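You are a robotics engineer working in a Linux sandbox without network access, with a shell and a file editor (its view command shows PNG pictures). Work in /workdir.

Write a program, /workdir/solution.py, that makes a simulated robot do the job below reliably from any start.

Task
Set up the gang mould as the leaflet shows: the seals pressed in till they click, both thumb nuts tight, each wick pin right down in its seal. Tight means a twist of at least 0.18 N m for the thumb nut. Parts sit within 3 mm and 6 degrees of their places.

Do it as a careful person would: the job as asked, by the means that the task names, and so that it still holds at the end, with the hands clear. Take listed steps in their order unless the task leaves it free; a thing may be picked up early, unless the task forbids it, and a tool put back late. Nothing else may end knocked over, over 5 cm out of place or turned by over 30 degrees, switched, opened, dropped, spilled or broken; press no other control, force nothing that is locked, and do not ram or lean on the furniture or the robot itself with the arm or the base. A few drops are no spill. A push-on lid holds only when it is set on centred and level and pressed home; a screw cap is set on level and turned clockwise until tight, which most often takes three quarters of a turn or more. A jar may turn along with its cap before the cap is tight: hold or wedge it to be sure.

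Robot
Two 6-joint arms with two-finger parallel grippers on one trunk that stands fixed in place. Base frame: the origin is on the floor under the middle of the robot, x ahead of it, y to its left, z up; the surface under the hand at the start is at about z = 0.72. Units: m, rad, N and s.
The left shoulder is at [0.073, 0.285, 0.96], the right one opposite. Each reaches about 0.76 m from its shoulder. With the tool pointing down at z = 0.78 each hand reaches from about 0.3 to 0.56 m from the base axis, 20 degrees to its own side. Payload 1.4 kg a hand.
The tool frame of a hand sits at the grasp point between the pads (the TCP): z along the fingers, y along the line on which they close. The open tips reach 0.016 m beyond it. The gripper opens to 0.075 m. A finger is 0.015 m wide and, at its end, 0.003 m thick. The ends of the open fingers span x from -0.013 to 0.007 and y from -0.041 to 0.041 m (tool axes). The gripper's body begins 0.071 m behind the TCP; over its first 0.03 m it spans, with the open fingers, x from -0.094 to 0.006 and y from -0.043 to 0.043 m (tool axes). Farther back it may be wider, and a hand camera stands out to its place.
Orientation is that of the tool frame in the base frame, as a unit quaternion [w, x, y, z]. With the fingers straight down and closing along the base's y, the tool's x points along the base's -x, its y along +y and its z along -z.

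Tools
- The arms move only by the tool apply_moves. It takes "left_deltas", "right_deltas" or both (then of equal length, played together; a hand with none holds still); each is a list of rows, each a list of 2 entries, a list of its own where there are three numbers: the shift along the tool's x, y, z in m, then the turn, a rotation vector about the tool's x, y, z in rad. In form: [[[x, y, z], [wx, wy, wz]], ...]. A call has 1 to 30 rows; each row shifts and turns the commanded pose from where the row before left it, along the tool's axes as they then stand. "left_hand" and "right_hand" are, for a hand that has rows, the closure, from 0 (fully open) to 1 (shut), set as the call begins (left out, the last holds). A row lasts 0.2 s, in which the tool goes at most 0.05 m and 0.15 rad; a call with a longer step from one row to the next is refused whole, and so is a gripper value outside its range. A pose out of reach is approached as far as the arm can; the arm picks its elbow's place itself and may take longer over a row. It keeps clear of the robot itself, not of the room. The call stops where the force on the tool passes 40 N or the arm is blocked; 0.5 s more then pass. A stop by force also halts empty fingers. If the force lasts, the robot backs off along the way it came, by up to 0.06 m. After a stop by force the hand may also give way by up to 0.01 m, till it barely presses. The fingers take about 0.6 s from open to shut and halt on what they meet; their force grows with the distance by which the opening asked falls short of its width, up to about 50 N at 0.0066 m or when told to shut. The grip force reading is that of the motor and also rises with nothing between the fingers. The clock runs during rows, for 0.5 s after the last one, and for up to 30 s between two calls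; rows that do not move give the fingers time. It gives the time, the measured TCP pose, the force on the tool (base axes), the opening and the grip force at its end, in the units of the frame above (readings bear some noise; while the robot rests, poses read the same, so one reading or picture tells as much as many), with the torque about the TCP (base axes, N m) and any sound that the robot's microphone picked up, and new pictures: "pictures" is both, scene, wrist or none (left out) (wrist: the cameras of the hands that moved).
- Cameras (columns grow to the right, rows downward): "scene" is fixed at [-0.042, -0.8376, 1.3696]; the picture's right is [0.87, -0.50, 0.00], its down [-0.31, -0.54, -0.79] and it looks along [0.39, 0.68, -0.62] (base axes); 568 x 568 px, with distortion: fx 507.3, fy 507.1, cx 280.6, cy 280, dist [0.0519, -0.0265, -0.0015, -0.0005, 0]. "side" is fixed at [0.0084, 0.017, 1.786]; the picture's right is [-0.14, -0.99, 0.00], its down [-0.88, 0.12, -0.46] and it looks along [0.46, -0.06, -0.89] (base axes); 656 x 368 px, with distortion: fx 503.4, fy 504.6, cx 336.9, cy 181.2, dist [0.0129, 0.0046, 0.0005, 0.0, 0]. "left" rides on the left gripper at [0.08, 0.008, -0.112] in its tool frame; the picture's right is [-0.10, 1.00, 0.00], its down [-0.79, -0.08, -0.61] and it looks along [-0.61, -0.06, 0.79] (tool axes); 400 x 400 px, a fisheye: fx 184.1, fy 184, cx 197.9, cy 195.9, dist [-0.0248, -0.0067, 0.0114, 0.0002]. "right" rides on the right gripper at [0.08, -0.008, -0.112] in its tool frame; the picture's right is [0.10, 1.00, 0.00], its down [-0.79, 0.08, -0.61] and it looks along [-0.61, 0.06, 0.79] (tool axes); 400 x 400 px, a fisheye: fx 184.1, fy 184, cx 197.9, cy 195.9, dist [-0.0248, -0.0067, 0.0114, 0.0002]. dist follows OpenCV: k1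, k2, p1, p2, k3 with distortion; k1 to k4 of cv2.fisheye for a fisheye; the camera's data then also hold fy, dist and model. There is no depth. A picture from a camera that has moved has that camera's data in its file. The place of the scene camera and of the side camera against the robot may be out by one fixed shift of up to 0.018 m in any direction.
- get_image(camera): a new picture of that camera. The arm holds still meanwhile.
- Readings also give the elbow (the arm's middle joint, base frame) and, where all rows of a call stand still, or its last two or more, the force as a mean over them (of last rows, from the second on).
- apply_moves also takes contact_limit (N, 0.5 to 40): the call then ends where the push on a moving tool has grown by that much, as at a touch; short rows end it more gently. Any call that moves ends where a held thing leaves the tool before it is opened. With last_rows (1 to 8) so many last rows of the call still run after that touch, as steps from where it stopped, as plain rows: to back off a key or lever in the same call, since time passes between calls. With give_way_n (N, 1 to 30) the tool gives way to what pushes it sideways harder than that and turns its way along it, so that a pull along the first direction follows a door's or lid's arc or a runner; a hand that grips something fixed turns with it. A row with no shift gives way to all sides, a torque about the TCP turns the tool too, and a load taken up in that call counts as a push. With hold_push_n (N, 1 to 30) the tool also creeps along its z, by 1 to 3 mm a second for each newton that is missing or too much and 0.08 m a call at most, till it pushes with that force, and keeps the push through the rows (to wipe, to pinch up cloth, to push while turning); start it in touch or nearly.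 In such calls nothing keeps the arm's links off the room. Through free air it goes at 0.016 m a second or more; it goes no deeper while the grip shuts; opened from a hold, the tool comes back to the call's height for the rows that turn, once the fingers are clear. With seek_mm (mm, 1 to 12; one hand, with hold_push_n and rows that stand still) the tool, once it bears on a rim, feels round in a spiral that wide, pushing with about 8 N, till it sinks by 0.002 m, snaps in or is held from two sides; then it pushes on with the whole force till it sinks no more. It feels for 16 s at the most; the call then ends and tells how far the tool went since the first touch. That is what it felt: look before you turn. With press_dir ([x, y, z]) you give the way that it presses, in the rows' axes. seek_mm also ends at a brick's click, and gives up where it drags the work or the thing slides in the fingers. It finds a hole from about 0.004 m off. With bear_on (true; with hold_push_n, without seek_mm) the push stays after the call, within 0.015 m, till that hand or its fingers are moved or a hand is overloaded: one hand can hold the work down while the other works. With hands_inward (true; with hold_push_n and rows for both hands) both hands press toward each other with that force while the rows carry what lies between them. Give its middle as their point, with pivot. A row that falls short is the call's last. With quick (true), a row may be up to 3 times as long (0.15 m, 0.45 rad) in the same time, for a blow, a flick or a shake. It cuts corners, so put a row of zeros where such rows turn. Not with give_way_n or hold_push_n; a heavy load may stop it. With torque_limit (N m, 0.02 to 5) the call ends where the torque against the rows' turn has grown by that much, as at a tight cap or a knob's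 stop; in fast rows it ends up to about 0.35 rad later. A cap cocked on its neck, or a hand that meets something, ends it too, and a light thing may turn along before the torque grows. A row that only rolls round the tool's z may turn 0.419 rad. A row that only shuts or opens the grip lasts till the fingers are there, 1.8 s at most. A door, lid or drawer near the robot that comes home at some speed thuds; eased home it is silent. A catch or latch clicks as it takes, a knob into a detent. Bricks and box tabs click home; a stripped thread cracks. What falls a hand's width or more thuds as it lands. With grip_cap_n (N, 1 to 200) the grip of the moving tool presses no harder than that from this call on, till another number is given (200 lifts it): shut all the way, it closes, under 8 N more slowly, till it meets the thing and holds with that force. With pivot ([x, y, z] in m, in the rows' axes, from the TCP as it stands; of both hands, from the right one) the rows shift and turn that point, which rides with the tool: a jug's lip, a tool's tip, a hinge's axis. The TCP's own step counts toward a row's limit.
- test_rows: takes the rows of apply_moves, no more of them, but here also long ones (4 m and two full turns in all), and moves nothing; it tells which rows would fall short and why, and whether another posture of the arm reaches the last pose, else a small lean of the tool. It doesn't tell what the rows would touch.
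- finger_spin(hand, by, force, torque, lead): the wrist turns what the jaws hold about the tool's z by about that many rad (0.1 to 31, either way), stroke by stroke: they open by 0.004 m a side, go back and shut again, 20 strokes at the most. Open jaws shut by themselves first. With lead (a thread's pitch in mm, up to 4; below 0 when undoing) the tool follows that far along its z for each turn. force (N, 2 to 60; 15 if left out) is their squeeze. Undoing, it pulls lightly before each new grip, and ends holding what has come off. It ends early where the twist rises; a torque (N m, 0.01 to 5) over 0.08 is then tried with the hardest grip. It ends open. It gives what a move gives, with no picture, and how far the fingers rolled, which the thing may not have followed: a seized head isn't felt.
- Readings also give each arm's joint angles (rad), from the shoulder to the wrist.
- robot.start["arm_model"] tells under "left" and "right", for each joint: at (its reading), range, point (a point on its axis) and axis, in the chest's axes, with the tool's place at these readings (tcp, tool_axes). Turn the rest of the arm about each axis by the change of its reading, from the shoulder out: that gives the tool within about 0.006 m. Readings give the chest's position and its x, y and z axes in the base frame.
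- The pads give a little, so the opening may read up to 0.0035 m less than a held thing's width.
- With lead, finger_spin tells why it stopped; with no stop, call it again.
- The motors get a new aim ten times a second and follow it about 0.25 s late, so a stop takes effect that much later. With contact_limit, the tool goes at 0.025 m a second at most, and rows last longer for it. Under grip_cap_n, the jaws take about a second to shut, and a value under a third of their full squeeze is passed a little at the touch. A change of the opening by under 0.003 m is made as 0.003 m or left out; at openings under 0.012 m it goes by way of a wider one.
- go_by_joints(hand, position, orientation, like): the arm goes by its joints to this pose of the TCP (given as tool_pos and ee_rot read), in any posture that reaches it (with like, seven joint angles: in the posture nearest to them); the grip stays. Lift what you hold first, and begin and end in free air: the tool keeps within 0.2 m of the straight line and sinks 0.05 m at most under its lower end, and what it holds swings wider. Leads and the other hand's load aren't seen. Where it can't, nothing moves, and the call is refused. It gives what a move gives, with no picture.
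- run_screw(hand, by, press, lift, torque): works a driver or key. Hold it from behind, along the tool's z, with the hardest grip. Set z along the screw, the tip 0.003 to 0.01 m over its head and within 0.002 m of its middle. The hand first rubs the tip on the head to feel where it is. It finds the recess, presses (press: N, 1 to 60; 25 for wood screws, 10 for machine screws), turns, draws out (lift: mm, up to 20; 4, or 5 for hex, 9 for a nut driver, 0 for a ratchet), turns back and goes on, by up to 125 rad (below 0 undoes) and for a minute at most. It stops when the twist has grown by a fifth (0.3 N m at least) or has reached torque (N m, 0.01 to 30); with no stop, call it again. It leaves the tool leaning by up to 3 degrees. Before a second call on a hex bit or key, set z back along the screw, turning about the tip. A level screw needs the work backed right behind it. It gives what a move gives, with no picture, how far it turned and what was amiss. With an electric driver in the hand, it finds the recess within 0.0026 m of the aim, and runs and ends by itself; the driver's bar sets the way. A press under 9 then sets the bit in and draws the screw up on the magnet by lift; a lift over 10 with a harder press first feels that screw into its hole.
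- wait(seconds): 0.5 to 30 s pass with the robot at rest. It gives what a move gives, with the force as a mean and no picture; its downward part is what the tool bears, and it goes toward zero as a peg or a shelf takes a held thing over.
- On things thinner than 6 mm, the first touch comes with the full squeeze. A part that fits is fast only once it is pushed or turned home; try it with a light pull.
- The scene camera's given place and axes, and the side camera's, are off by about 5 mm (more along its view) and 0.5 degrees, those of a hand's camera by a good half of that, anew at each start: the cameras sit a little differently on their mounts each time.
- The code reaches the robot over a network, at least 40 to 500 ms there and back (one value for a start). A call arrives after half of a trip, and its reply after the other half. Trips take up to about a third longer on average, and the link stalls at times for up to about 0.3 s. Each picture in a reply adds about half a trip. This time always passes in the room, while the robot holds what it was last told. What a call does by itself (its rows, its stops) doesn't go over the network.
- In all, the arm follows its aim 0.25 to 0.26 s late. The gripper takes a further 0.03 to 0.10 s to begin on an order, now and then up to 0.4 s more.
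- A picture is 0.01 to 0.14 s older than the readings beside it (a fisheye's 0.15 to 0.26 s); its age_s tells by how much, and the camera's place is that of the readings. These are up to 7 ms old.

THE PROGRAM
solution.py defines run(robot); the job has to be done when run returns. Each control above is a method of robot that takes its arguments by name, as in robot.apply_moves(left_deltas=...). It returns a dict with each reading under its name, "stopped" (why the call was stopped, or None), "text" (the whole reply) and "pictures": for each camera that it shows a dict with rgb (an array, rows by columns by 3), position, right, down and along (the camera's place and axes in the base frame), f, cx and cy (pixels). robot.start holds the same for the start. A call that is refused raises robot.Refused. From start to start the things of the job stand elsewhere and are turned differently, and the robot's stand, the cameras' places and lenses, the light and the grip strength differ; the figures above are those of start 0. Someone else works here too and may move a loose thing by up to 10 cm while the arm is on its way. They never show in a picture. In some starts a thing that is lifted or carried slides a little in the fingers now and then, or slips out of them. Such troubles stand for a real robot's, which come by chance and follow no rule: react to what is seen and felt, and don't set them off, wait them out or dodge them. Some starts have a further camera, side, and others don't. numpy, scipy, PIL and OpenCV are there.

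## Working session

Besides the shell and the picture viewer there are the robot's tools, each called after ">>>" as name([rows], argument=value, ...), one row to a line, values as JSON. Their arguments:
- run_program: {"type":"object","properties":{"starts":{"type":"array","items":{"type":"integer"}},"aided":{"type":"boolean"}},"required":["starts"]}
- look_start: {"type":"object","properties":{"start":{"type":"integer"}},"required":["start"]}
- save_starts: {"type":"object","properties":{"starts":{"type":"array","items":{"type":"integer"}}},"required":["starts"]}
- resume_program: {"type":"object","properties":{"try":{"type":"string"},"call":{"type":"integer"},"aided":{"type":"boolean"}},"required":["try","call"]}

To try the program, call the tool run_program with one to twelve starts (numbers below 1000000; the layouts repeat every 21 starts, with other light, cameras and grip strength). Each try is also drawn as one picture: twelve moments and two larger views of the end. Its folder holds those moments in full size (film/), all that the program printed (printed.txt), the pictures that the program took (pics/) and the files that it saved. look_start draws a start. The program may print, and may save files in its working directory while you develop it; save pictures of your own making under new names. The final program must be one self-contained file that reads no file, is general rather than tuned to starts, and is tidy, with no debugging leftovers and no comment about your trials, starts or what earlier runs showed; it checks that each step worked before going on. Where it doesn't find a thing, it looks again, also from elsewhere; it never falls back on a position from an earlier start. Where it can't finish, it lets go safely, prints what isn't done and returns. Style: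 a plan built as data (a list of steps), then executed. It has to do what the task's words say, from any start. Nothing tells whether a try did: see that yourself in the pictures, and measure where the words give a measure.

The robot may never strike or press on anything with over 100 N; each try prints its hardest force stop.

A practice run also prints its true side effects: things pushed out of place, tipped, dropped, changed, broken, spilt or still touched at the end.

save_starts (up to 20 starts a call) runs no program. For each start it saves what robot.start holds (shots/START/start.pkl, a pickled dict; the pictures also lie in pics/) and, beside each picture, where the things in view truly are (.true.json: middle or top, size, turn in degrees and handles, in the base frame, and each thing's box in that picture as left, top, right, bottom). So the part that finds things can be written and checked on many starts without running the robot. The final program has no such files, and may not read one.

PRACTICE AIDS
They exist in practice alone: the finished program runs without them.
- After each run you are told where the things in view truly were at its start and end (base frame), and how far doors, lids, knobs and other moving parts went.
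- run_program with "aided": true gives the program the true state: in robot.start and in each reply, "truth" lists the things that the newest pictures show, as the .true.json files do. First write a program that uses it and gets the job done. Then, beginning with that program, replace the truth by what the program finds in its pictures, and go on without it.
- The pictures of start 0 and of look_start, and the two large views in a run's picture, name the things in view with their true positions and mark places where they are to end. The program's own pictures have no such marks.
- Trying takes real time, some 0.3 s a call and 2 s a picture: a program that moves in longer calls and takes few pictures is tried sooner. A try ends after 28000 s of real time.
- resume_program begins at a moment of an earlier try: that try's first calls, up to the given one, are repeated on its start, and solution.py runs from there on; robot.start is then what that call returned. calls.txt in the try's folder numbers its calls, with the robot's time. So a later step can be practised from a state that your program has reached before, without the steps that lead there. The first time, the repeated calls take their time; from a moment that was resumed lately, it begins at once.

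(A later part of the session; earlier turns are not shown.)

```bash
cd /workdir && cat s/c_vision.py s/d_arm.py
```

```text
# ---------------------------------------------------------------- pictures


class View:
    """A picture of a hand camera, with the arm's joints at that moment and the camera's pose."""

    def __init__(self, picture, side, q, opening):
        self.rgb = np.asarray(picture["rgb"], np.uint8)
        self.focal = np.array([picture["f"], picture["fy"]])
        self.centre = np.array([picture["cx"], picture["cy"]])
        self.bend = np.r_[np.array(picture["dist"])[::-1], 1]
        self.side, self.q, self.opening = side, q, opening
        self.pose = forward(side, q) @ CAMERA_MOUNT[side]
        self.clear = np.zeros(self.rgb.shape[:2], np.uint8)
        half = len(self.clear) // 2
        cv2.circle(self.clear, (half, half), half - 6, 1, -1)

    def mask_hand(self, mount):
        """Marks the pixels that the hand itself covers."""
        hand = np.zeros_like(self.clear)
        for corners in hand_pieces(self.opening):
            mix = np.linspace(0, 1, 5)[:, None, None, None]
            points = (mix * corners[:, None] + (1 - mix) * corners).reshape(-1, 3)
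            pixels = self.lens(carry(inv(mount), points))
            cv2.fillConvexPoly(hand, cv2.convexHull(np.round(pixels).astype(np.int32)), 1)
        self.clear[cv2.dilate(hand, np.ones((5, 5), np.uint8)) > 0] = 0

    def keyed(self, colour):
        """The same view with a picture that is the brighter the more it has of a colour."""
        view, logs = copy(self), np.log(cv2.GaussianBlur(self.rgb.astype(np.float32), (0, 0), 0.6) + 8)
        view.rgb = np.dstack([40 * colour(*np.moveaxis(logs, -1, 0))] * 3)
        return view

    def lens(self, points):
        off_axis = np.hypot(points[..., 0], points[..., 1]) + 1e-12
        angle = np.minimum(np.arctan2(off_axis, points[..., 2]), 1.7)
        scale = angle * np.polyval(self.bend, angle ** 2) / off_axis
        return points[..., :2] * scale[..., None] * self.focal + self.centre

    def project(self, points):
        return self.lens((points - self.eye) @ self.pose[:3, :3])

    @property
    def eye(self):
        return place_of(self.pose)

    def shows(self, pixels):
        column, row = np.moveaxis(np.clip(np.round(pixels).astype(int), 0, len(self.clear) - 1), -1, 0)
        return self.clear[row, column] > 0

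    def sample(self, pixels):
        """Colours at a two-dimensional array of pixel positions."""
        return cv2.remap(np.asarray(self.rgb, np.float32), pixels.astype(np.float32), None, cv2.INTER_CUBIC,
                         borderMode=cv2.BORDER_REPLICATE)


@dataclass
class Match:
    """A fitted pose, its covariance, the number of edge points in view and the share of them that fit."""
    pose: np.ndarray
    covariance: np.ndarray
    count: int
    support: float


def edge_offsets(view, pixels, normals, tints, scale):
    """How far along its normal each edge point finds its edge in the picture, and how strong that edge is."""
    steps = np.arange(-max(4, 2.5 * scale), max(4, 2.5 * scale) + 0.1, 0.5)
    across = pixels[:, None] + steps[:, None] * normals[:, None]
    along = (normals[:, ::-1] * [-1, 1])[:, None]
    colours = sum(view.sample(across + k * along) for k in (-1, 0, 1)) / 3
    slope = -2 * gaussian_filter1d(colours, 1.2, axis=1, order=1)
    response = np.where(tints.any(1)[:, None], np.einsum("nsc,nc->ns", slope, tints), norm(slope))
    before, here, after = response[:, :-2], response[:, 1:-1], response[:, 2:]
    peaks = np.where((here > before) & (here >= after) & (here > 2), here, 0)
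    best = np.arange(len(peaks)), np.argmax(np.sqrt(peaks) * np.exp(-(steps[1:-1] / scale) ** 2 / 2), 1)
    curve = np.minimum(before[best] - 2 * here[best] + after[best], -1e-6)
    offsets = steps[1:-1][best[1]] + 0.25 * (before[best] - after[best]) / curve
    return np.where(peaks[best] > 0, offsets, 9.0), peaks[best]


def visible_edges(view, shape, pose, blockers):
    """Points, tangents, outward directions and tints of the edges that a view should show."""
    rows = shape.outline(carry(inv(pose), view.eye))
    points = carry(pose, rows[:, :3])
    keep = view.shows(view.project(points))
    for other, where in blockers:
        back = inv(where)
        keep &= ~other.hides(carry(back, view.eye), carry(back, points), 1.5 * MM)
    return points[keep], rows[keep, 3:6] @ pose[:3, :3].T, rows[keep, 6:9] @ pose[:3, :3].T, rows[keep, 9:12]


def fit(views, things, covariance, scales, frame=None, blockers=()):
    """Moves (shape, pose) pairs as one body till their edges lie on those of the views.

    The covariance tells how far they may move, in `frame` (by default that of the first). `scales` are
    the widths in pixels of the successive searches. Returns where that frame went.
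    """
    frame = things[0][1] if frame is None else frame
    stiffness, six = inv(covariance), np.zeros(6)
    for scale in scales:
        moved = frame @ rigid(six)
        slopes, offsets, strengths = [np.zeros((0, 6))], [np.zeros(0)], [np.zeros(0)]
        for view, (shape, pose) in product(views, things):
            others = [blocker for blocker in blockers if blocker[1] is not pose]
            points, tangents, outwards, tints = visible_edges(view, shape, moved @ inv(frame) @ pose, others)
            if not len(points):
                continue
            pixels = view.project(points)
            flow = np.stack([view.project(points + 1e-5 * axis) - pixels for axis in (X, Y, Z)], -1) / 1e-5
            normals = np.einsum("nij,nj->ni", flow, tangents)[:, ::-1] * [-1, 1]
            normals *= (np.sign(np.einsum("ni,nij,nj->n", normals, flow, outwards)) / (norm(normals) + 1e-9))[:, None]
            offset, strength = edge_offsets(view, pixels, normals, tints, scale)
            pull = np.einsum("ni,nij->nj", normals, flow) @ frame[:3, :3]
            slopes.append(np.hstack([pull, np.cross((points - place_of(moved)) @ frame[:3, :3], pull)]))
            offsets.append(offset)
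            strengths.append(strength)
        slopes, offsets, strengths = map(np.concatenate, (slopes, offsets, strengths))
        step = np.zeros(6)
        for _ in range(5):
            misfit = (offsets - slopes @ step) / (0.5 * scale)
            weighted = slopes.T * strengths / (strengths + 6) / (1 + misfit ** 2) ** 2 / (0.5 * scale) ** 2
            step = np.linalg.solve(weighted @ slopes + stiffness, weighted @ offsets - stiffness @ six)
        six = six + step
    fitting = (strengths > 3) & (abs(offsets - slopes @ step) < 0.7)
    return Match(frame @ rigid(six), inv(weighted @ slopes + stiffness), len(fitting),
                 fitting.sum() / max(len(fitting), 1))


def best_fit(view, bodies, covariance, frame, blockers, leaps):
    """Fits the likeliest of some (shape, pose) pairs; if none fits well, begins anew after each leap in `frame`."""
    def best(starts):
        return max((fit([view], [(shape, start @ inv(frame) @ pose)], covariance, (4, 3, 2, 1.5, 1), start, blockers)
                    for start, (shape, pose) in product(starts, bodies)), key=lambda match: match.support)

    near = best([frame])
    far = best(frame @ leaps) if near.support < 0.68 else near
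    return far if far.support > near.support + 0.2 else near


def contrast(views, shape, poses, reach=3 * MM, most=120):
    """For each trial pose, how well the shape's tinted edges show in the views, from -1 to 1."""
    total, count = np.zeros(len(poses)), np.full(len(poses), 10.0)
    for view in views:
        rows = shape.outline(carry(inv(poses[len(poses) // 2]), view.eye))
        rows = rows[rows[:, 9:12].any(1)]
        rows = rows[::len(rows) // most + 1]
        inside, outside = (view.project(carry(poses, rows[:, :3] + s * reach * rows[:, 6:9])) for s in (-1, 1))
        seen = view.shows(inside) & view.shows(outside)
        total += (np.tanh(((view.sample(inside) - view.sample(outside)) * rows[:, 9:12]).sum(-1) / 20) * seen).sum(1)
        count += seen.sum(1)
    return total / count


def hole_shows(view, pose, holes):
    """Positive if the hole that should face the camera is seen, negative if it is not, and 0 if none should."""
    eye = carry(inv(pose), view.eye)
    for z, side, radius in holes:
        if side * (eye[2] - z) > 0.45 * norm(eye):
            rings = np.vstack([rim(ring, z, PLAIN, count=12)[:, :3] for ring in (0.4 * radius, 1.2 * radius + MM)])
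            pixels = view.project(carry(pose, rings)) + np.array(list(product((-1, 0, 1), repeat=2)))[:, None]
            inner, outer = np.split(np.log(np.maximum(view.sample(pixels), 0).sum(-1) + 30), 2, axis=1)
            return np.clip((np.quantile(outer, 0.3, axis=1) - inner.mean(1)).max() / 0.2, 0, 1.5) - 0.6
    return 0.0


def collar_shows(view, pose):
    """From -1 to 1: how much clearer a line runs across a tube at its collar than as far from the other end."""
    eye, sharpness = carry(inv(pose), view.eye), []
    sides = 0.02 * turn(2, np.arctan2(eye[1], eye[0]) + np.linspace(-0.7, 0.7, 7))[:, None, :3, 0]
    for height in (0.0745, 0.0295):
        pixels = view.project(carry(pose, sides + (height + np.arange(-12, 12, 0.5) * MM)[:, None] * Z))
        if view.shows(pixels).all(1).sum() < 3:
            return 0.0
        brightness = np.log(np.maximum(view.sample(pixels), 0).sum(-1) + 30)[view.shows(pixels).all(1)]
        sharpness.append(np.median(abs(gaussian_filter1d(brightness, 1.5, order=2))[:, 4:-4].max(1)))
    return (sharpness[0] - sharpness[1]) / (sum(sharpness) + 1e-3)


def rod_end(view, pose, guess):
    """The height on a pin at which the dark line of its rod ends in the picture; None if that is not plain to see."""
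    heights = guess + np.arange(32, -26, -0.5) * MM
    across = np.cross(pose[:3, 2], place_of(pose) - view.eye)
    offsets = np.array([-4.5, -3.5, -0.6, 0.6, 3.5, 4.5])[:, None] * MM * across / norm(across)
    pixels = view.project(carry(pose, heights[:, None] * Z)[:, None] + offsets)
    left, middle, right = np.log(np.maximum(view.sample(pixels), 0).sum(-1) + 30).reshape(-1, 3, 2).mean(-1).T
    ridge = np.minimum(left, right) - middle
    ends = np.arange(24, len(heights) - 16)
    above = np.array([ridge[end - 20:end].mean() for end in ends])
    below = np.array([abs(ridge[end:end + 16]).mean() for end in ends])
    best = (np.minimum(above, 0.15 + 0.2 * above) - below).argmax()
    around = slice(ends[best] - 8, ends[best] + 10)
    note('   rod', mm(heights[ends[best]] - guess), f2([above[best], below[best], np.ptp([left[around], right[around]])]))  #D
    if above[best] < 0.08 or below[best] > min(0.1, 0.4 * above[best]) or np.ptp([left[around], right[around]]) > 0.6:
        return None
    half = np.cumsum(ridge[around] - above[best] / 2).argmax()
    return heights[around][half]


def pull_to_rod_end(view, match, pose):
    """Corrects the match of a pin at `pose` so that its rod ends where it is seen to; returns by how much."""
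    ends = (rod_end(view, pose, PIN_POINT + guess) for guess in (0, 0.03, -0.03))
    seen = next((end for end in ends if end is not None), None)
    if seen is None:
        return np.inf
    end, axis = carry(pose, PIN_POINT * Z), pose[:3, 2]
    ray = (end - view.eye) / norm(end - view.eye)
    normal = axis - (axis @ ray) * ray
    slope = (np.array([normal, np.cross(end - place_of(match.pose), normal)]) @ match.pose[:3, :3]).ravel()
    gain = match.covariance @ slope / (slope @ match.covariance @ slope + (0.4 * MM * norm(normal)) ** 2)
    match.pose = match.pose @ rigid(gain * (normal @ axis) * (seen - PIN_POINT))
    return abs(seen - PIN_POINT)


# ---------------------------------------------------------------- one arm

STILL = [[0, 0, 0], [0, 0, 0]]
FULL_OPENING = 0.075
# The balls (x, y, z, radius) that the robot's own guard keeps off its trunk.
GUARDED = MM * np.array([[x, s * y, z, radius] for s in (-1, 1) for x, y, z, radius in (
    (99, 11, -127, 22), (-8, 45, -46, 37), (-59, 29, -226, 38), (-77, 55, -58, 29), (-5, 31, 3, 33), (-16, 0, -161, 46))])
SLACK = np.array([0.008, 0.014, 0.014, 0.012, -0.01, 0.01])  # more than a joint's aim can move before the joint follows
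SHAKE = 0.012 * (-0.7) ** np.arange(6)[:, None] * np.array([1, 1, -1, 1, 1, 1])
ERROR_MEAN = np.array([0] * 6 + [0.026, 0, 0.09] + [0, 0, -0.003] + [0, 0, -0.003, 0, 0, 0])
ERROR_SPREAD = np.array([0.06, 0.02, 0.02] + [0.06] * 3 + [0.015, 0.015, 0.04] + [0.03, 0.03, 0.005]
                        + [0.001, 0.001, 0.002] + [0.005] * 3)


class Arm:
    """Moves one arm, and keeps a model of where its hand truly is for given readings.

    `errors` holds the joints' offsets (6), their sag under the hand's weight (3), a shift of the whole
    arm (3) and of the hand on its wrist (6).
    """

    def __init__(self, robot, side):
        self.robot, self.side = robot, side
        self.reading = robot.start
        self.aim = self.command = self.q
        self.closure = 0.0
        self.mount = CAMERA_MOUNT[side]
        self.errors = ERROR_MEAN
        self.sightings = []
        self.nearby = np.eye(4)
        self.part = self.hold = None
        self.weight = 0.0
        self.trails = []
        self.setbacks = []  # tool poses at which something went wrong

    @property
    def q(self):
        w, x, y, z = self.reading[self.side + "_ee_rot"]
        T = shift(self.reading[self.side + "_tool_pos"])
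        T[:3, :3] = Rotation.from_quat([x, y, z, w]).as_matrix()
        return inverse(self.side, T)

    @property
    def opening(self):
        return self.reading[self.side + "_gripper_width"]

    @property
    def holding(self):
        return self.part is not None and abs(self.opening - self.part.kind.width) < 0.006

    def joint_errors(self, q, errors):
        weight = -levers(self.side, q, carry(forward(self.side, q), [-0.044, 0, -0.12]))[..., 2, :]
        return errors[:6] + weight * np.r_[0, errors[6:9], 0, 0]

    def modelled_tool(self, q, errors):
        return shift(errors[9:12]) @ forward(self.side, q + self.joint_errors(q, errors)) @ rigid(errors[12:])

    def tool(self, q=None):
        """The true pose of the tool."""
        return self.nearby @ self.modelled_tool(self.q if q is None else q, self.errors)

    def camera(self, q=None):
        return self.tool(q) @ self.mount

    def joints_for(self, tool):
        """The readings at which the tool truly has these poses."""
        q = inverse(self.side, inv(self.nearby @ shift(self.errors[9:12])) @ tool @ inv(rigid(self.errors[12:])))
        return q - self.joint_errors(q, self.errors)

    def room(self, q):
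        """How far a posture is from the joints' limits and from the robot's trunk; negative if impossible."""
        room = np.array(joint_room(q))
        able = room > -0.1
        centres = carry(forward(self.side, q[able]), GUARDED[:, :3])
        room[able] = np.minimum(room[able], 8 * (TRUNK.distance(centres) - GUARDED[:, 3]).min(-1))
        return room

    def calibrate_mount(self, views):
        """Finds the camera's place on the hand from the outline of the fingers."""
        for view in views:
            view.pose = self.mount
        match = fit(views, [(finger_shape(views[0].opening), np.eye(4))], spread(0.003, 0.003, 0.005, 0.005),
                    (8, 6, 4, 3, 2, 1.5, 1, 1), frame=self.mount)
        self.mount = self.mount @ inv(match.pose) @ self.mount
        for view in views:
            view.pose = self.camera(view.q)
            view.mask_hand(self.mount)

    def calibrate(self):
        """Fits `errors` to the camera poses that were measured in pictures."""
        q, measured, noise = (np.array(column) for column in zip(*self.sightings))
        play = np.diag(np.square([0.002, 0.0015, 0.0015, 0.003, 0.002, 0.002]))
        for _ in range(5):
            back = inv(self.modelled_tool(q, self.errors) @ self.mount)
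            misfit = six_of(back @ measured)
            slope = np.stack([six_of(back @ self.modelled_tool(q, self.errors + 1e-5 * step) @ self.mount) / 1e-5
                              for step in np.eye(18)], -1)
            weight = inv(2 * noise + slope[..., :6] @ play @ np.swapaxes(slope[..., :6], 1, 2))
            size = np.einsum("ni,nij,nj->n", misfit, weight, misfit)
            weight /= (1 + size / max(12, 2 * np.median(size)))[:, None, None] ** 2
            pull = np.swapaxes(slope, 1, 2) @ weight
            self.errors = self.errors + np.linalg.solve(
                (pull @ slope).sum(0) + np.diag(ERROR_SPREAD ** -2),
                np.einsum("nij,nj->i", pull, misfit) - (self.errors - ERROR_MEAN) / ERROR_SPREAD ** 2)

    def call(self, control, **arguments):
        try:
            self.reading = control(**arguments)
        except self.robot.Refused as refusal:
            raise Trouble(f"the {self.side} arm refused: {refusal}") from None
        if self.part and "heard: snap" in self.reading["text"]:
            self.part.clicked = True
        return self.reading

    def send(self, rows, **options):
        options.update({self.side + "_deltas": rows, self.side + "_hand": self.closure})
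        return self.call(self.robot.apply_moves, **options)

    def steps(self, path):
        """The shifts and turns of the tool from each posture of a path to the next."""
        poses = forward(self.side, path)
        return six_of(inv(poses[:-1]) @ poses[1:])

    def play(self, aims, rest=0, **options):
        """Gives the motors one aim per row, raised by what the load would pull it down."""
        if np.isnan(aims).any():
            raise Trouble(f"the {self.side} hand cannot reach")
        commands = self.pressing(np.vstack([aims] + [aims[-1]] * rest), TIP, self.weight * Z)
        stops = np.vstack([self.command, commands])
        steps = self.steps(stops) / (3 if options.get("quick") else 1)
        counts = np.maximum(norm(steps[:, :3]) / 0.048, norm(steps[:, 3:]) / 0.145).astype(int) + 1
        stops = np.vstack([stops[0]] + [np.linspace(a, b, n + 1)[1:] for a, b, n in zip(stops, stops[1:], counts)])
        rows = self.steps(stops).reshape(-1, 2, 3).tolist()
        for first in range(0, len(rows), 30):
            reply = self.send(rows[first:first + 30], **options)
            halted = reply["stopped"] or next((key for key in reply if "as far as" in key), None)
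            if halted:
                self.aim = self.command = self.q
                raise Trouble(f"the {self.side} arm stopped: {halted}")
        self.aim, self.command = np.array(aims[-1]), commands[-1]

    def glide(self, path, speed=0.2, rest=0):
        """Follows a path of joint angles from the present aim, with a soft start and stop."""
        path = np.vstack([self.aim, path])
        if np.isnan(path).any():
            raise Trouble(f"the {self.side} hand cannot reach")
        steps = self.steps(path)
        rows = np.r_[0, np.cumsum(np.maximum(norm(steps[:, :3]), 0.33 * norm(steps[:, 3:])) / (0.2 * speed) + 1e-9)]
        count = int(np.ceil(rows[-1])) + (2 if rows[-1] > 2 else 0)
        pace = np.minimum(np.minimum(np.arange(1, count + 1), np.arange(count, 0, -1)), 3)
        marks = np.cumsum(pace) / pace.sum() * rows[-1]
        self.play(np.stack([np.interp(marks, rows, joint) for joint in path.T], 1), rest)

    def anchor(self, q):
        """Goes to these joints by an absolute command, after which the aim is known exactly."""
        T = forward(self.side, q)
        x, y, z, w = Rotation.from_matrix(T[:3, :3]).as_quat().tolist()
        self.call(self.robot.go_by_joints, hand=self.side, position=place_of(T).tolist(), orientation=[w, x, y, z])
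        self.aim = self.command = np.array(q)

    def slide(self, tool, speed=0.08):
        """Takes the tool on a straight line to a true pose."""
        path = self.joints_for(line(self.tool(), tool))
        if (self.room(path) < -0.07).any():
            raise Trouble(f"the {self.side} hand cannot reach")
        self.glide(path + np.linspace(1, 0, len(path) + 1)[1:, None] * (self.aim - self.q), speed)

    def settle(self, tool, tolerance=1.3 * MM):
        """Shakes the friction out of the joints till the finger tips rest where that pose puts them."""
        goal, trails = self.joints_for(tool), []
        while len(trails) < 4 and norm((carry(self.tool(), TIP) - carry(tool, TIP)) * [1, 1, 0.7]) > tolerance:
            aim = goal + np.sum(trails, 0) / (len(trails) + 1)
            self.play(np.vstack([aim + SHAKE, aim]))
            trails.append(aim - self.q)
        note('   settle', len(trails), mm(carry(self.tool(), TIP) - carry(tool, TIP)))  #D

    @property
    def trail(self):
        """How far the joints have lately stayed behind their aim on the way down."""
        return np.mean(self.trails[-5:], 0) if self.trails else np.zeros(6)

    def come_down(self, tool, rise=0.014):
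        """Rises and comes down to a true pose with all joints sliding, so that they trail alike each time."""
        goal = self.joints_for(tool)
        above = self.joints_for(shift(rise * Z) @ tool) - goal
        sense = np.where([0, 1, 1, 1, 0, 0], np.sign(above), np.sign(SLACK))
        start = sense * np.maximum(abs(above), abs(SLACK))
        self.play(goal + self.trail + np.vstack([above, np.outer([1, 0.65, 0.35, 0.12, 0], start)]))
        self.trails.append(self.aim - self.q)

    def go_on_down(self, tool, speed=0.015):
        """Carries on straight down from where `come_down` ended."""
        self.glide(self.joints_for(line(self.tool(self.aim - self.trail), tool)) + self.trail, speed)

    def pressing(self, q, point, force):
        """The aim at which the arm, held at joints q, presses with that force at a point of the tool."""
        lever = levers(self.side, q, carry(forward(self.side, q), point))[..., :3, :]
        return q + (np.asarray(force)[..., None] * lever).sum(-2) / JOINT_STIFFNESS

    def press(self, q, point, force):
        """Presses down with that force, as straight as the soft joints allow."""
        lever = levers(self.side, q, carry(forward(self.side, q), point))[:3]
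        stiffest = np.linalg.solve(lever / JOINT_STIFFNESS @ lever.T, Z)
        for share in np.linspace(0, 1, 6):
            aim = self.pressing(q, point, -force * (share * stiffest / stiffest[2] + (1 - share) * Z))
            lag = six_of(inv(forward(self.side, q)) @ forward(self.side, aim))
            if norm(lag[:3]) < 0.088 and norm(lag[3:]) < 0.22:
                break
        note('   press', force, f2(share), mm(norm(lag[:3])), mm(norm(lag[3:])), f2(stiffest / stiffest[2]))  #D
        self.glide([aim], 0.1)

    def wiggle(self, q, point, down, sideways):
        """Presses down lightly while a sideways push goes round and round and the wrist turns to and fro."""
        rows = np.arange(14)
        swell = np.sin(np.linspace(0.3, np.pi, len(rows)))
        push, angles = sideways * swell, rows * 2 * np.pi / 5
        aims = self.pressing(q, point, np.c_[push * np.cos(angles), push * np.sin(angles), 0 * push - down])
        aims[:, 5] += 0.022 * swell * np.sin(rows * 2 * np.pi / 3.5)
        self.play(aims)

    def grip(self, force):
        self.closure = 1.0
        self.send([STILL] * 3, grip_cap_n=force)

    def open_to(self, opening):
        self.closure = float(np.clip(1 - opening / FULL_OPENING, 0, 1))

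    def snap(self):
        picture = self.send([STILL], pictures="wrist")["pictures"][self.side]
        return View(picture, self.side, self.q, self.opening)
```

```bash
cd /workdir && cat s/e_finding.py s/f_paths.py s/y_dev.py; cat build.sh; cat tmp/ck.py tmp/ed.py
```

```text
# ---------------------------------------------------------------- finding things

CELL = 2 * MM
GRID = np.stack(np.meshgrid(np.arange(0.15, 0.85, CELL), np.arange(-0.68, 0.62, CELL), indexing="ij"), -1)


def top_view(view, z):
    """The picture laid onto a level plane, and which of its cells the picture shows."""
    pixels = view.project(np.concatenate([GRID, np.full(GRID.shape[:2] + (1,), z)], -1))
    return view.sample(pixels), view.shows(pixels)


def find_plate(views):
    """A first pose of the plate on its rest: the blue strip that most views agree on."""
    votes, seen = np.zeros(GRID.shape[:2], np.float32), np.ones(GRID.shape[:2], np.float32)
    for view in views:
        colours, shown = top_view(view, PLATE_REST + 0.008)
        votes += shown & (colours @ BLUISH > 15)
        seen += shown
    best = (0, None)
    for yaw in np.arange(-40, 41, 2) * DEG:
        offsets = np.stack(np.meshgrid(*[np.arange(-90, 91) * CELL] * 2, indexing="ij"), -1)
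        local = offsets @ turn(2, yaw)[:2, :2]
        strip = np.exp(-(local[..., 0] / 0.03) ** 2) * (abs(local[..., 1]) < 0.165)
        score = cv2.filter2D(votes / seen, -1, strip / strip.sum(), borderType=cv2.BORDER_CONSTANT)
        if score.max() > best[0]:
            best = score.max(), standing(*GRID.reshape(-1, 2)[score.argmax()], PLATE_REST, yaw)
    if best[0] < 0.1:
        raise Trouble("the plate is not in view")
    return best[1]


def find_base(views, plate):
    """The grey strip that lies beside the plate."""
    trials = plate @ standing(*np.array(list(product(np.arange(-0.1, 0.28, 0.005), np.arange(-0.1, 0.11, 0.02),
                                                     [TABLE - PLATE_REST], np.arange(-12, 13, 4) * DEG))).T)
    trials = trials[abs(carry(inv(plate), place_of(trials))[:, 0]) > 0.06]
    pose = trials[contrast(views, BASE, trials, 5 * MM, 40).argmax()]
    trials = pose @ standing(*np.array(list(product(np.arange(-4, 5, 2) * MM, np.arange(-60, 61, 3) * MM, [0],
                                                    np.arange(-3, 4) * DEG))).T)
    pose = trials[contrast(views, BASE, trials).argmax()]
    match = fit(views, [(BASE, pose)], spread(0.005, 1e-5, 1e-5, 0.02), (3, 2, 1.5, 1, 1))
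    if match.support < 0.3:
        raise Trouble("the base is not in view")
    return match.pose


def aim_roughly(view, shape, pose):
    """Turns a view's camera so that the shape lands on its image."""
    for reach, step, width in ((8, 1.0, 5 * MM), (1, 0.5, 3 * MM)):
        angles = np.arange(-reach, reach + 0.1, step) * DEG
        turns = rigid([[0, 0, 0, a, b, 0] for a, b in product(angles, angles)])
        best = contrast([view], shape, view.pose @ turns @ inv(view.pose) @ pose, width).argmax()
        view.pose = view.pose @ inv(turns[best])


def sight(view, landmarks, slack, scales, blockers=()):
    """Corrects a view's camera pose by the landmarks in it; `slack` is how far it may be out (m, rad)."""
    match = fit([view], landmarks, spread(slack[0], slack[0], slack[1], slack[1]), scales, view.pose, blockers)
    if match.support < 0.4 or match.count * match.support < 40:
        return None
    view.pose = view.pose @ inv(match.pose) @ view.pose
    return match


def calibrate(arm, views, landmarks, rough):
    """Calibrates an arm by views of landmarks, and gives the views their true poses."""
    arm.sightings = []
    for view in views:
        view.pose = arm.camera(view.q)
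        if rough:
            aim_roughly(view, *landmarks[0])
        match = sight(view, landmarks, (0.01, 0.04), (6, 5, 4, 3, 2, 1.5, 1) if rough else (3, 2, 1.5, 1, 1))
        if match:
            arm.sightings.append((view.q, view.pose, match.covariance))
    if len(arm.sightings) < 3:
        raise Trouble(f"the {arm.side} camera does not show the mould well enough")
    arm.calibrate()
    for view in views:
        view.pose = arm.camera(view.q)
        sight(view, landmarks, (0.001, 0.002), (2, 1.5, 1), ())


def find_leaflet(views, base):
    """The white card that leans behind the base."""
    pose = base
    for xs, ys, yaws, reach in ((np.arange(50, 240, 8), np.arange(-150, 151, 15), np.arange(-15, 16, 3), 8 * MM),
                                (np.arange(-8, 9, 2), np.arange(-15, 16, 3), np.arange(-2, 3), 3 * MM)):
        trials = pose @ standing(*np.array(list(product(xs * MM, ys * MM, [0], yaws * DEG))).T)
        pose = trials[contrast(views, LEAFLET, trials @ LEAFLET_LEAN, reach, 40).argmax()]
    return pose @ LEAFLET_LEAN


def redness(r, g, b):
    return (r - g - 0.45) / 0.3


def greenness(r, g, b):
    return (g - np.maximum(r, b) - 0.02) / 0.1


def blueness(r, g, b):
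    return (b - r - 0.1) / 0.3


def brassiness(r, g, b):
    return (g - b - 0.3) / 0.6


def greyness(r, g, b):
    return (0.45 - abs(r - b) - abs(r - g)) / 0.2


def darkness(r, g, b):
    return 5.0 - np.maximum(np.maximum(r, g), b)


def share_of(colour, pixels):
    """How far RGB values have one of the colours above, from 0 to 1."""
    return np.clip(colour(*np.moveaxis(np.log(np.maximum(pixels, 0) + 8), -1, 0)), 0, 1)


def ring_mean(image, radii):
    cells = int(radii[1] / CELL) + 1
    distance = norm(np.stack(np.meshgrid(*[np.arange(-cells, cells + 1) * CELL] * 2), -1))
    ring = ((distance >= radii[0]) & (distance < radii[1])).astype(np.float32)
    return cv2.filter2D(image.astype(np.float32), -1, ring / ring.sum(), borderType=cv2.BORDER_CONSTANT)


def spot_map(views, colour, z, inner, outer):
    """For each cell, how clearly the views show a round spot of a colour at that height."""
    total, weight = 0, 0.15
    for view in views:
        picture, shown = top_view(view, z)
        marked = share_of(colour, picture) * shown
        seen_in, seen_out = ring_mean(shown, inner), ring_mean(shown, outer)
        trust = (seen_in > 0.8) * (seen_out > 0.6) / (1 + (norm(GRID - view.eye[:2]) / (view.eye[2] - z)) ** 2)
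        spot = ring_mean(marked, inner) / (seen_in + 1e-6) - 1.3 * ring_mean(marked, outer) / (seen_out + 1e-6)
        total, weight = total + trust * spot, weight + trust
    return total / weight


def spot_share(view, pose, colour, z, inner, _):
    """How much of the spot on a part at that pose has its colour in a view."""
    points = np.vstack([rim(radius, z, PLAIN)[:, :3] for radius in np.linspace(inner[0] + MM, inner[1], 4)])
    pixels = view.project(carry(pose, points))
    shown = view.shows(pixels)
    return share_of(colour, view.sample(pixels[None])[0])[shown].sum() / (shown.sum() + 1)


def best_spots(scores, count, floor):
    scores, spots = scores.copy(), []
    while len(spots) < count and scores.max() > floor:
        spots.append(GRID.reshape(-1, 2)[scores.argmax()])
        scores[norm(GRID - spots[-1]) < 0.033] = 0
    return spots


def fit_tumbled(keys, shape, pose, blockers):
    """Fits a part that may lie any way up to keyed views."""
    frame = shift(carry(pose, shape.middle * Z))
    match = fit(keys, [(shape, pose)], spread(0.005, 0.0003, 0.02, 0.1), (5, 4, 3, 2, 1.5), frame, blockers)
    match.pose = match.pose @ inv(frame) @ pose
    return match


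def ways_of_lying(views, kind, foot, blockers):
    """The poses in which a fallen part may rest on the floor near `foot`, each with how well it agrees with the views."""
    shape, keys, ways = kind.shape, [view.keyed(kind.key) for view in views], []
    along = np.arange(-9, 82 if kind.name == "tube" else 10, 3) * MM
    offsets = shift(list(product(along, np.arange(-9, 10, 3) * MM, [0])))
    for tilt in np.array(kind.rests) * DEG:
        yaws = np.linspace(0, 2 * np.pi, 2 * int((shape.length + 0.015) * np.sin(tilt) / 0.003) or 1, endpoint=False)
        trials = standing(*foot, yaws)[:, None] @ offsets @ shape.lying(tilt)
        scores = np.array([contrast(keys, shape, poses, min(shape.solids[:, 4].min(), 3 * MM), 60) for poses in trials])
        best = scores.max(1).argmax()
        for k in {best, (best + len(yaws) // 2) % len(yaws)}:
            pose, agreement = fit_tumbled(keys, shape, trials[k, scores[k].argmax()], blockers).pose, []
            for view, key in zip(views, keys):
                match = fit([key], [(shape, pose)], spread(0.0007, 0.0007, 0.001, 0.001), (3, 2, 1.5, 1), None, blockers)
                mark = collar_shows(view, match.pose) if kind.name == "tube" else hole_shows(view, match.pose, shape.holes)
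                agreement.append(0.5 * match.support + contrast([key], shape, pose[None], 1.5 * MM)[0] + 0.3 * mark)
            ways.append((np.mean(agreement), pose))
    return sorted(ways, key=lambda way: -way[0])


def find_rack(scores):
    """The place where four pin heads stand in a row."""
    best = (0, None)
    for yaw in np.arange(-30, 31) * DEG:
        holes = carry(turn(2, yaw), RACK_HOLES[:, None] * Y)[:, :2] / CELL
        row = np.min([cv2.warpAffine(scores, np.array([[1, 0, -j], [0, 1, -i]]), scores.shape[::-1]) for i, j in holes], 0)
        if row.max() > best[0]:
            best = row.max(), standing(*GRID.reshape(-1, 2)[row.argmax()], TABLE, yaw)
    if best[0] < 0.2:
        raise Trouble("the pins are not in view")
    return best[1]


# ---------------------------------------------------------------- keeping clear of things


def load_balls(shape, in_hand):
    """Balls that fill a held thing, in the tool's frame."""
    balls = []
    for _, y, hx, hy, radius, z0, z1 in shape.solids:
        size = min(max(radius, hx), max((z1 - z0) / 2, 0.004))
        ring = [(np.cos(a), np.sin(a)) for a in np.arange(8) * np.pi / 4] if radius > size else [(0, 0)]
        spots = [(u * (radius - size), y + v * (radius - size)) for u, v in ring] if radius else \
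            product((size - hx, hx - size), np.linspace(size - hy, hy - size, 20))
        heights = np.linspace(z0 + size, z1 - size, int((z1 - z0) / max(size, 0.01) + 0.7) or 1)
        balls += [[*carry(in_hand, [*spot, z]), size] for spot in spots for z in heights]
    return np.array(balls)


def clearance(tools, balls, things):
    """The least gap between balls that ride on each tool pose and the table or the (shape, pose) pairs."""
    centres = carry(np.nan_to_num(tools), balls[:, :3])
    gaps = np.minimum((centres[..., 2] - TABLE - balls[:, 3]).min(-1) + 0.004, 0.05)
    for shape, pose in things:
        local = carry(inv(pose), centres)
        reach = abs(shape.solids[:, :2]) + shape.solids[:, 2:4] + shape.solids[:, 4:5]
        near = (abs(local[..., :2]) < reach.max(0) + balls[:, 3:] + 0.05).all(-1)
        gap = np.full(near.shape, 0.05)
        gap[near] = shape.distance(local[near])
        gaps = np.minimum(gaps, np.where(near, gap - balls[:, 3], 0.05).min(-1))
    return gaps


def line(start, end, count=12):
    """Tool poses on the straight way between two poses."""
    part = np.linspace(0, 1, count + 1)[1:, None]
    poses = start @ rigid(part * six_of(inv(start) @ end) * [0, 0, 0, 1, 1, 1])
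    poses[:, :3, 3] = place_of(start) + part * (place_of(end) - place_of(start))
    return poses


def find_way(arm, goal, balls, things):
    """Joint angles of a short way from the arm's aim to the goal that keeps clear of the things.

    Ways grow out from both ends, first upward and then at random, till two of them can be joined.
    """
    def gaps(path):
        return clearance(arm.tool(path), balls, things)

    def length(path):
        return norm(np.diff(place_of(forward(arm.side, path)), axis=0)).sum() + 0.15 * abs(np.diff(path, axis=0)).max(1).sum()

    def leg(a, b):
        return np.linspace(a, b, int(length(np.array([a, b])) / 0.008) + 2)

    def clear(path, care):
        near_ends = [0.7 * max(gap, 0.0) - 0.002 * (gap < 0.002) + 0.25 * care * norm(place_of(forward(arm.side, path) - pose))
                     for gap, pose in zip(end_gaps, end_poses)]
        return (arm.room(path).min() >= least_room
                and (gaps(path) >= np.minimum(np.minimum(*near_ends), 0.015 * care) + min(end_gaps.min(), 0)).all())

    def upward(q):
        pose = forward(arm.side, q)
        inward = (SHOULDER[arm.side] - place_of(pose)) * [1, 1, 0]
        for up, back in list(product((0, 0.025, 0.05, 0.08, 0.12, 0.17), (0, 0.1, 0.25, 0.4)))[1:]:
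            stop = inverse(arm.side, shift(up * Z + back * inward) @ pose)
            yield stop if arm.room(stop) > 0.02 else inverse(arm.side, shift(back * inward) @ pose) - [0, 2 * up, 0, 0, 0, 0]

    def random_stop(q):
        six = dice.normal(size=6) * [1, 1, 1, 4, 4, 4] * dice.uniform(0.01, 0.05)
        return inverse(arm.side, shift(0.01 * Z) @ forward(arm.side, q) @ rigid(six))

    ends = np.array([arm.aim, goal])
    end_poses, end_gaps, least_room = forward(arm.side, ends), gaps(ends), min(0.01, arm.room(ends).min()) - 1e-6
    if clear(leg(*ends), 1):
        return leg(*ends)
    dice, trees = np.random.default_rng(0), [[end[None]] for end in ends]
    for stage, care in enumerate(np.r_[np.linspace(1, 0.35, 5), [0.35] * 5]):
        for tree in trees:
            ways = [tree[int(len(tree) * dice.random() ** 2)] for _ in range(40)]
            stops = [(way, random_stop(way[-1])) for way in ways] if stage else product(tree[:1], upward(tree[0][-1]))
            tree += [np.vstack([way, leg(way[-1], stop)]) for way, stop in stops
                     if arm.room(stop) > 0.01 and clear(leg(way[-1], stop), care)]
            tips = np.array([way[-1] for way in tree])
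            tree[:] = [tree[i] for i in np.argsort(-gaps(tips) - 0.2 * arm.tool(tips)[:, 2, 3])]
        pairs = product(*[tree[:10] if stage else tree for tree in trees])
        for first, last in sorted(pairs, key=lambda pair: length(np.vstack([pair[0], pair[1][::-1]]))):
            middle = leg(first[-1], last[-1])
            if clear(middle[::4], care) and clear(middle, care):
                note('way', stage) if stage else None  #D
                return np.vstack([first, middle, last[::-1]])
    raise Trouble(f"there is no free way for the {arm.side} hand")


# ---- development wrapper
import pickle, io, os, time, traceback
LOG = []
def keep_view(v):
    with open('views.pk', 'ab') as f: pickle.dump(v, f)
def note(*a):
    with open('notes.txt', 'a') as f: print(*a, file=f)
def f2(v): return np.round(np.asarray(v, float), 2).tolist()
def mm(v): return np.round(np.asarray(v) * 1000, 1).tolist()
class Recorder:
    def __init__(s, robot): s.r = robot; s.start = robot.start; s.Refused = robot.Refused; s.n = 0; s.clock = robot.start['clock']; LOG.append(('start', {}, dict(robot.start)))
    def __getattr__(s, name):
        f = getattr(s.r, name)
        def call(**kw):
            r = f(**kw); s.n += 1; s.clock = r.get('clock', s.clock); LOG.append((name, kw, {k: v for k, v in r.items() if k != 'pictures'}))
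            for line in r.get('text', '').split('\n'):
                if not line.startswith(('clock', 'stops so far', 'left_', 'right_', 'chest', 'left joints allow', 'right joints allow')) and line.strip(): note('   !', len(LOG) - 1, line[:260])
            return r
        return call
def _rebuild(name): return object.__new__(globals()[name])
class _P(pickle.Pickler):
    def persistent_id(s, o):
        if isinstance(o, Recorder): return ('robot',)
        if isinstance(o, type) and globals().get(o.__name__) is o and o.__module__ == Arm.__module__: return ('g', o.__name__)
        if o is _rebuild: return ('g', '_rebuild')
        if type(o).__name__ in ('Shape', 'Kind'):
            for k, v in globals().items():
                if v is o: return ('g', k)
            if o in UPRIGHT: return ('f', UPRIGHT[o].name.upper() + 'S')
    def reducer_override(s, o):
        if type(o).__module__ == Arm.__module__ and globals().get(type(o).__name__) is type(o): return _rebuild, (type(o).__name__,), o.__dict__
        return NotImplemented
def dump(o, f):
    with open(f, 'wb') as h: _P(h).dump(o)
def undump(f, robot=None):
    class U(pickle.Unpickler):
        def persistent_load(s, i): return robot if i[0] == 'robot' else FALLEN[globals()[i[1]]] if i[0] == 'f' else globals()[i[1]]
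    return U(open(f, 'rb')).load()
def checkpoint(job, label):
    rec = job.robot; os.makedirs('ck', exist_ok=True)
    dump((rec.n, job), 'ck/%04d_%.2f_%s.pkl' % (rec.n, rec.clock, label.replace(' ', '-')))
    note('== ck', rec.n, 't', rec.clock, label)
def resumed(rec):
    if rec.start['clock'] == 0: return None
    import glob
    f = open('/workdir/ckpt/use.txt').read().split()
    f = min(f, key=lambda x: abs(float(os.path.basename(x).split('_')[1]) - rec.start['clock']))
    rec.n, job = undump(f, rec); note('resumed', f, rec.start['clock']); job.__dict__.setdefault('mirages', []); [a.__dict__.setdefault('setbacks', []) for a in job.arms]; return job
def wrapped(main):
    def run(robot):
        rec = Recorder(robot); t = time.time()
        try: main(rec)
        except BaseException: note(traceback.format_exc()); print(traceback.format_exc()[-900:])
        finally: pickle.dump(LOG, open("log.pkl", "wb")); note('real', round(time.time() - t), 'sim', rec.clock, 'calls', rec.n, 'cpu', round(time.process_time()))
    return run
#!/bin/bash
# build.sh            -> dev build of the full program;  build.sh x/foo.py -> experiment;  build.sh final -> clean program
cd /workdir
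if [ "$1" = final ]; then cat s/[a-x]_*.py | grep -v '#D$' > solution.py
elif [ -z "$1" ]; then (cat s/[a-y]_*.py; echo 'run = wrapped(run)') > solution.py
else cat s/[a-y]_*.py "$@" > solution.py; fi
python -c "import ast;ast.parse(open('/workdir/solution.py').read())" && wc -l solution.py
import sys,glob,os,numpy as np
D='/workdir/tmp/rpck'; os.makedirs(D,exist_ok=True); os.chdir(D)
exec(open('/workdir/solution.py').read())
np.set_printoptions(precision=3,suppress=True,linewidth=200)
def note(*a): pass
def loadck(run,call):
    f=glob.glob('/workdir/runs/%s/ck/%04d_*'%(run,call))[0]; return undump(f)[1]
def sub(f,a,b,n=1):
    f='/workdir/s/'+f; s=open(f).read(); assert s.count(a)>=1,(f,a); open(f,'w').write(s.replace(a,b) if n==0 else s.replace(a,b,n))
def between(f,a,b,new):
    "replaces from the start of a up to (not including) b; b=None: to the end"
    f='/workdir/s/'+f; s=open(f).read(); i=s.index(a); j=len(s) if b is None else s.index(b,i+1); open(f,'w').write(s[:i]+new+s[j:])
```

```bash
cd /workdir && grep -n "TROUBLE\|^move\|== ck" runs/028_start131/notes.txt | sed -n 1,80p; grep -n "TROUBLE" runs/028_start1{28,33}/notes.txt; cat tmp/dry.py
```

```text
19:== ck 36 t 56.0 survey
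20:== ck 36 t 56.0 bring_out
21:move seal left [0.58, 0.0, -60.0, 61.82] [260.4, 221.1, 720.0] True
58:== ck 71 t 131.8 press_seal
59:move seal left [0.29, 10.0, -40.0, -28.18] [401.7, 308.4, 720.0] True
81:== ck 97 t 179.1 press_seal
82:move seal left [0.2, 0.0, 70.0, -48.18] [264.2, 385.7, 720.0] True
104:== ck 120 t 223.6 press_seal
105:move seal left [0.9, 5.0, -50.0, -48.18] [456.2, 224.4, 720.0] True
127:== ck 145 t 265.2 press_seal
128:move tube left [0.46, 20.0, 10.0, -48.18] [471.5, 368.4, 720.0] True
145:== ck 167 t 305.8 stand_tube
146:move tube left [0.27, 10.0, 0.0, -78.18] [297.0, 317.6, 720.0] True
163:== ck 190 t 347.6 stand_tube
164:move tube left [0.24, 10.0, -10.0, -68.18] [525.9, 258.3, 720.0] True
181:== ck 213 t 387.5 stand_tube
182:move tube left [0.76, 25.0, 0.0, -58.18] [602.5, 334.1, 720.0] True
199:== ck 235 t 427.0 stand_tube
200:move plate left [0.25, 5.0, 0.0, 1.82] [284.0, 12.0, 732.0] True
221:== ck 261 t 470.8 lay_plate
222:move nut right [0.1, 5.0, 0.0, 21.82] [366.1, -336.9, 720.0] True
266:== ck 336 t 662.2 fasten_nut
267:move nut right [1.34, 35.0, 20.0, 51.82] [403.8, -222.1, 720.0] True
312:== ck 411 t 859.7 fasten_nut
313:move cap right [0.81, 25.0, -20.0, 51.82] [400.2, -414.6, 720.0] True
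331:== ck 433 t 902.6 set_cap
332:move cap right [0.77, 15.0, 40.0, 61.82] [259.0, -410.8, 720.0] True
350:== ck 457 t 950.0 set_cap
351:move cap right [1.28, 15.0, -70.0, 61.82] [589.1, -288.8, 720.0] True
369:== ck 480 t 998.2 set_cap
370:move cap right [2.42, 5.0, 50.0, -58.18] [202.2, 1.4, 720.0] True
376:TROUBLE 486 set cap 4 on its tube the right arm stopped: right hand out of reach, approached as far as the arm can
377:move cap right [2.3, 5.0, 20.0, -58.18] [202.2, 1.1, 720.1] True
380:TROUBLE 492 set cap 4 on its tube the cap is not where it was
402:TROUBLE 537 set cap 4 on its tube the cap is not where it seemed to be
424:TROUBLE 582 set cap 4 on its tube the cap is not where it seemed to be
446:TROUBLE 626 set cap 4 on its tube the cap is not where it seemed to be
468:move cap right [2.75, 5.0, -10.0, -58.18] [202.0, 1.5, 720.0] True
471:TROUBLE 671 set cap 4 on its tube the cap is not where it was
493:move cap right [11.25, 150.0, 40.0, 94.65] [202.5, -0.3, 739.4] ([348.6, -206.3, 744.7], [178.56, 97.0])
506:move cap right [3.53, 85.0, 0.0, 60.0] [324.8, -245.6, 743.0] ([307.8, 206.3, 733.2], [88.77, 35.0])
519:move cap left [10.81, 145.0, -50.0, 120.0] [300.4, 198.9, 738.6] ([351.3, -203.6, 744.7], [179.29, 97.0])
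532:move cap right [3.63, 85.0, 0.0, 60.0] [347.0, -204.0, 743.1] ([307.8, 206.3, 733.2], [88.99, 35.0])
545:move cap left [0.74, 20.0, -40.0, -48.18] [309.7, 208.6, 719.8] True
562:== ck 835 t 1767.9 set_cap
563:move pin right [1.59, 40.0, -10.0, 51.82] [515.8, -348.1, 724.0] True
588:== ck 862 t 1816.3 push_pin
589:move pin right [1.06, 30.0, 10.0, 41.82] [509.7, -211.1, 724.0] True
614:== ck 888 t 1861.0 push_pin
615:move pin right [0.73, 25.0, 0.0, 41.82] [512.8, -301.2, 724.0] True
640:== ck 914 t 1905.5 push_pin
641:move pin right [0.54, 20.0, 0.0, 31.82] [510.7, -257.4, 724.0] True
667:== ck 941 t 1951.5 push_pin
runs/028_start128/notes.txt:276:TROUBLE 340 lay the clamp plate over the tubes the plate does not go into its place
runs/028_start133/notes.txt:186:TROUBLE 218 stand tube 3 on its seal the left hand cannot reach
runs/028_start133/notes.txt:187:TROUBLE 221 stand tube 3 on its seal the left hand cannot reach
runs/028_start133/notes.txt:374:TROUBLE 499 set cap 1 on its tube no hand can bring a cap to its place
runs/028_start133/notes.txt:410:TROUBLE 545 set cap 1 on its tube no hand can bring a cap to its place
runs/028_start133/notes.txt:438:TROUBLE 581 set cap 1 on its tube no hand can bring a cap to its place
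runs/028_start133/notes.txt:466:TROUBLE 618 set cap 1 on its tube no hand can bring a cap to its place
runs/028_start133/notes.txt:494:TROUBLE 655 set cap 1 on its tube no hand can bring a cap to its place
runs/028_start133/notes.txt:531:TROUBLE 702 set cap 1 on its tube no hand can bring a cap to its place
runs/028_start133/notes.txt:574:TROUBLE 755 set cap 1 on its tube no hand can bring a cap to its place
runs/028_start133/notes.txt:647:TROUBLE 838 set cap 1 on its tube there is no place to put the pin down
runs/028_start133/notes.txt:679:TROUBLE 884 set cap 1 on its tube no hand can bring a cap to its place
runs/028_start133/notes.txt:709:TROUBLE 924 set cap 1 on its tube no hand can bring a cap to its place
# dry run of the plan on true layouts with an ideal arm and blind (always agreeing) vision: dry.py layout...
import sys,pickle,os,glob,json,time,numpy as np
src=open('/workdir/solution.py').read(); log=pickle.load(open('/workdir/runs/007_start9/log.pkl','rb')); D='/workdir/tmp/rp%s'%sys.argv[1]; os.makedirs(D,exist_ok=True); os.chdir(D)
exec(src)
def fit(views,things,cov,scales,frame=None,blockers=()): return Match(things[0][1] if frame is None else frame,cov.copy(),100,1.)
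def sight(*a,**k): return None
def pull_to_rod_end(*a): return 0
def spot_share(*a): return 1
def keep_view(v): pass
def checkpoint(*a): pass
View.mask_hand=lambda *a:None
def note(*a):
    if not a[0].startswith(' '): OUT.append(a)
def truths(s):
    out={}
    for f in glob.glob('/workdir/shots/%d/pics/*.true.json'%(s%21)):
        for t in json.load(open(f))['things']: out[(t['name'],tuple(t['centre']))]=t
    return list(out.values())
class Fake:
    class Refused(Exception): pass
    n=0
    start=dict(log[36][2]); last=dict(start); pics={**log[35][2]['pictures'],**[e for e in log[1:] if 'left' in e[2].get('pictures',{})][0][2]['pictures']}
    def __getattr__(s,name):
        def f(**kw):
            r=dict(s.last); r['stopped']=None; r['text']=''; s.n+=1
            for h in SHOULDER:
                if h+'_deltas' in kw:
                    arm=sys._getframe(1).f_locals['self']; T=forward(h,arm.command); k=3 if kw.get('quick') else 1
                    for row in kw[h+'_deltas']: assert norm(row[0])<=.05*k and norm(row[1])<=.15*k,row
                    frames=[]; fr=sys._getframe(2)
                    while fr: frames.append(fr); fr=fr.f_back
                    names=[f.f_code.co_name for f in frames]
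                    if 'press' in names and 'press_seal' in names and 'insert' in names: r['text']='heard: snap'
                    if names[1]=='play' and 'press' not in names:
                        T=forward(h,np.array(frames[2].f_locals['q'] if 'wiggle' in names else frames[1].f_locals['aims'][-1])); x,y,z,w=Rotation.from_matrix(T[:3,:3]).as_quat(); r[h+'_ee_rot']=[w,x,y,z]; r[h+'_tool_pos']=place_of(T)
                    r['pictures']=s.pics; r['clock']+=.2*len(kw[h+'_deltas'])+.5
                    if 'torque_limit' in kw: r['stopped']='the torque grew'
                    if arm.closure<1: r[h+'_gripper_width']=.075*(1-arm.closure)
                    elif 'grip' in names and 'pick' in names: r[h+'_gripper_width']=[f.f_locals['kind'].width for f in frames if 'kind' in f.f_locals][0]
            s.last=r; return r
        return f
import signal
def alarm(*a): raise KeyError("timeout "+"".join(traceback.format_stack()[-7:-1]))
signal.signal(signal.SIGALRM,alarm)
for s in map(int,sys.argv[1:]):
    signal.alarm(70); np.random.seed(s)
    OUT=[]; t0=time.time(); robot=Fake(); job=Job(robot); T=truths(s); K={'tip seal':SEALS,'mould tube':TUBES,'centring cap':CAPS}
    for a in job.arms:
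        a.errors=0*a.errors; a.aim=a.command=posture(a,*PARK); a.play([a.aim])
    p=[t for t in T if t['name']=='clamp plate'][0]['centre']; job.rest=standing(*p[:2],PLATE_REST); job.base=standing(p[0]+.135,p[1]); job.rack=job.base@shift([.085,-.3,0])
    job.leaflet=job.base@shift([.13 if s==0 else .105,0,0])@LEAFLET_LEAN
    job.parts=[Part(PLATES,job.rest)]+[Part(PINS,job.rack@shift([0,y,.004])) for y in RACK_HOLES]+[Part(K[t['name']],standing(*t['centre'][:2])) for t in T if t['name'] in K]
    for kind,n,side in ((SEALS,4,1),(TUBES,4,1),(CAPS,4,-1),(NUTS,2,-1)):
        while sum(q.kind is kind for q in job.parts)<n:
            xy=np.array([np.random.uniform(.28,.5),side*np.random.uniform(.2,.5)])
            if min(sh.distance(carry(inv(ps),[*xy,.73])) for sh,ps in job.obstacles())>.05: job.parts.append(Part(kind,standing(*xy)))
    try:
        for step in PLAN[1:]: step.action(job,*step.arguments)
    except Exception as e: OUT.append(("FAIL",step.text,str(e),[f.name for f in traceback.extract_tb(e.__traceback__)][1:]))
    line_=[]
    for o in OUT:
        if o[0]=='move': line_.append('%s%s%.1f/%d%s'%(o[1][0],o[2][0].upper(),o[3][0],o[3][1],'' if o[5] is True else '>'))
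        elif o[0]!='stroke': line_.append(str(o))
    print(s,round(robot.last['clock']),round(time.time()-t0),' '.join(line_),flush=True)
```

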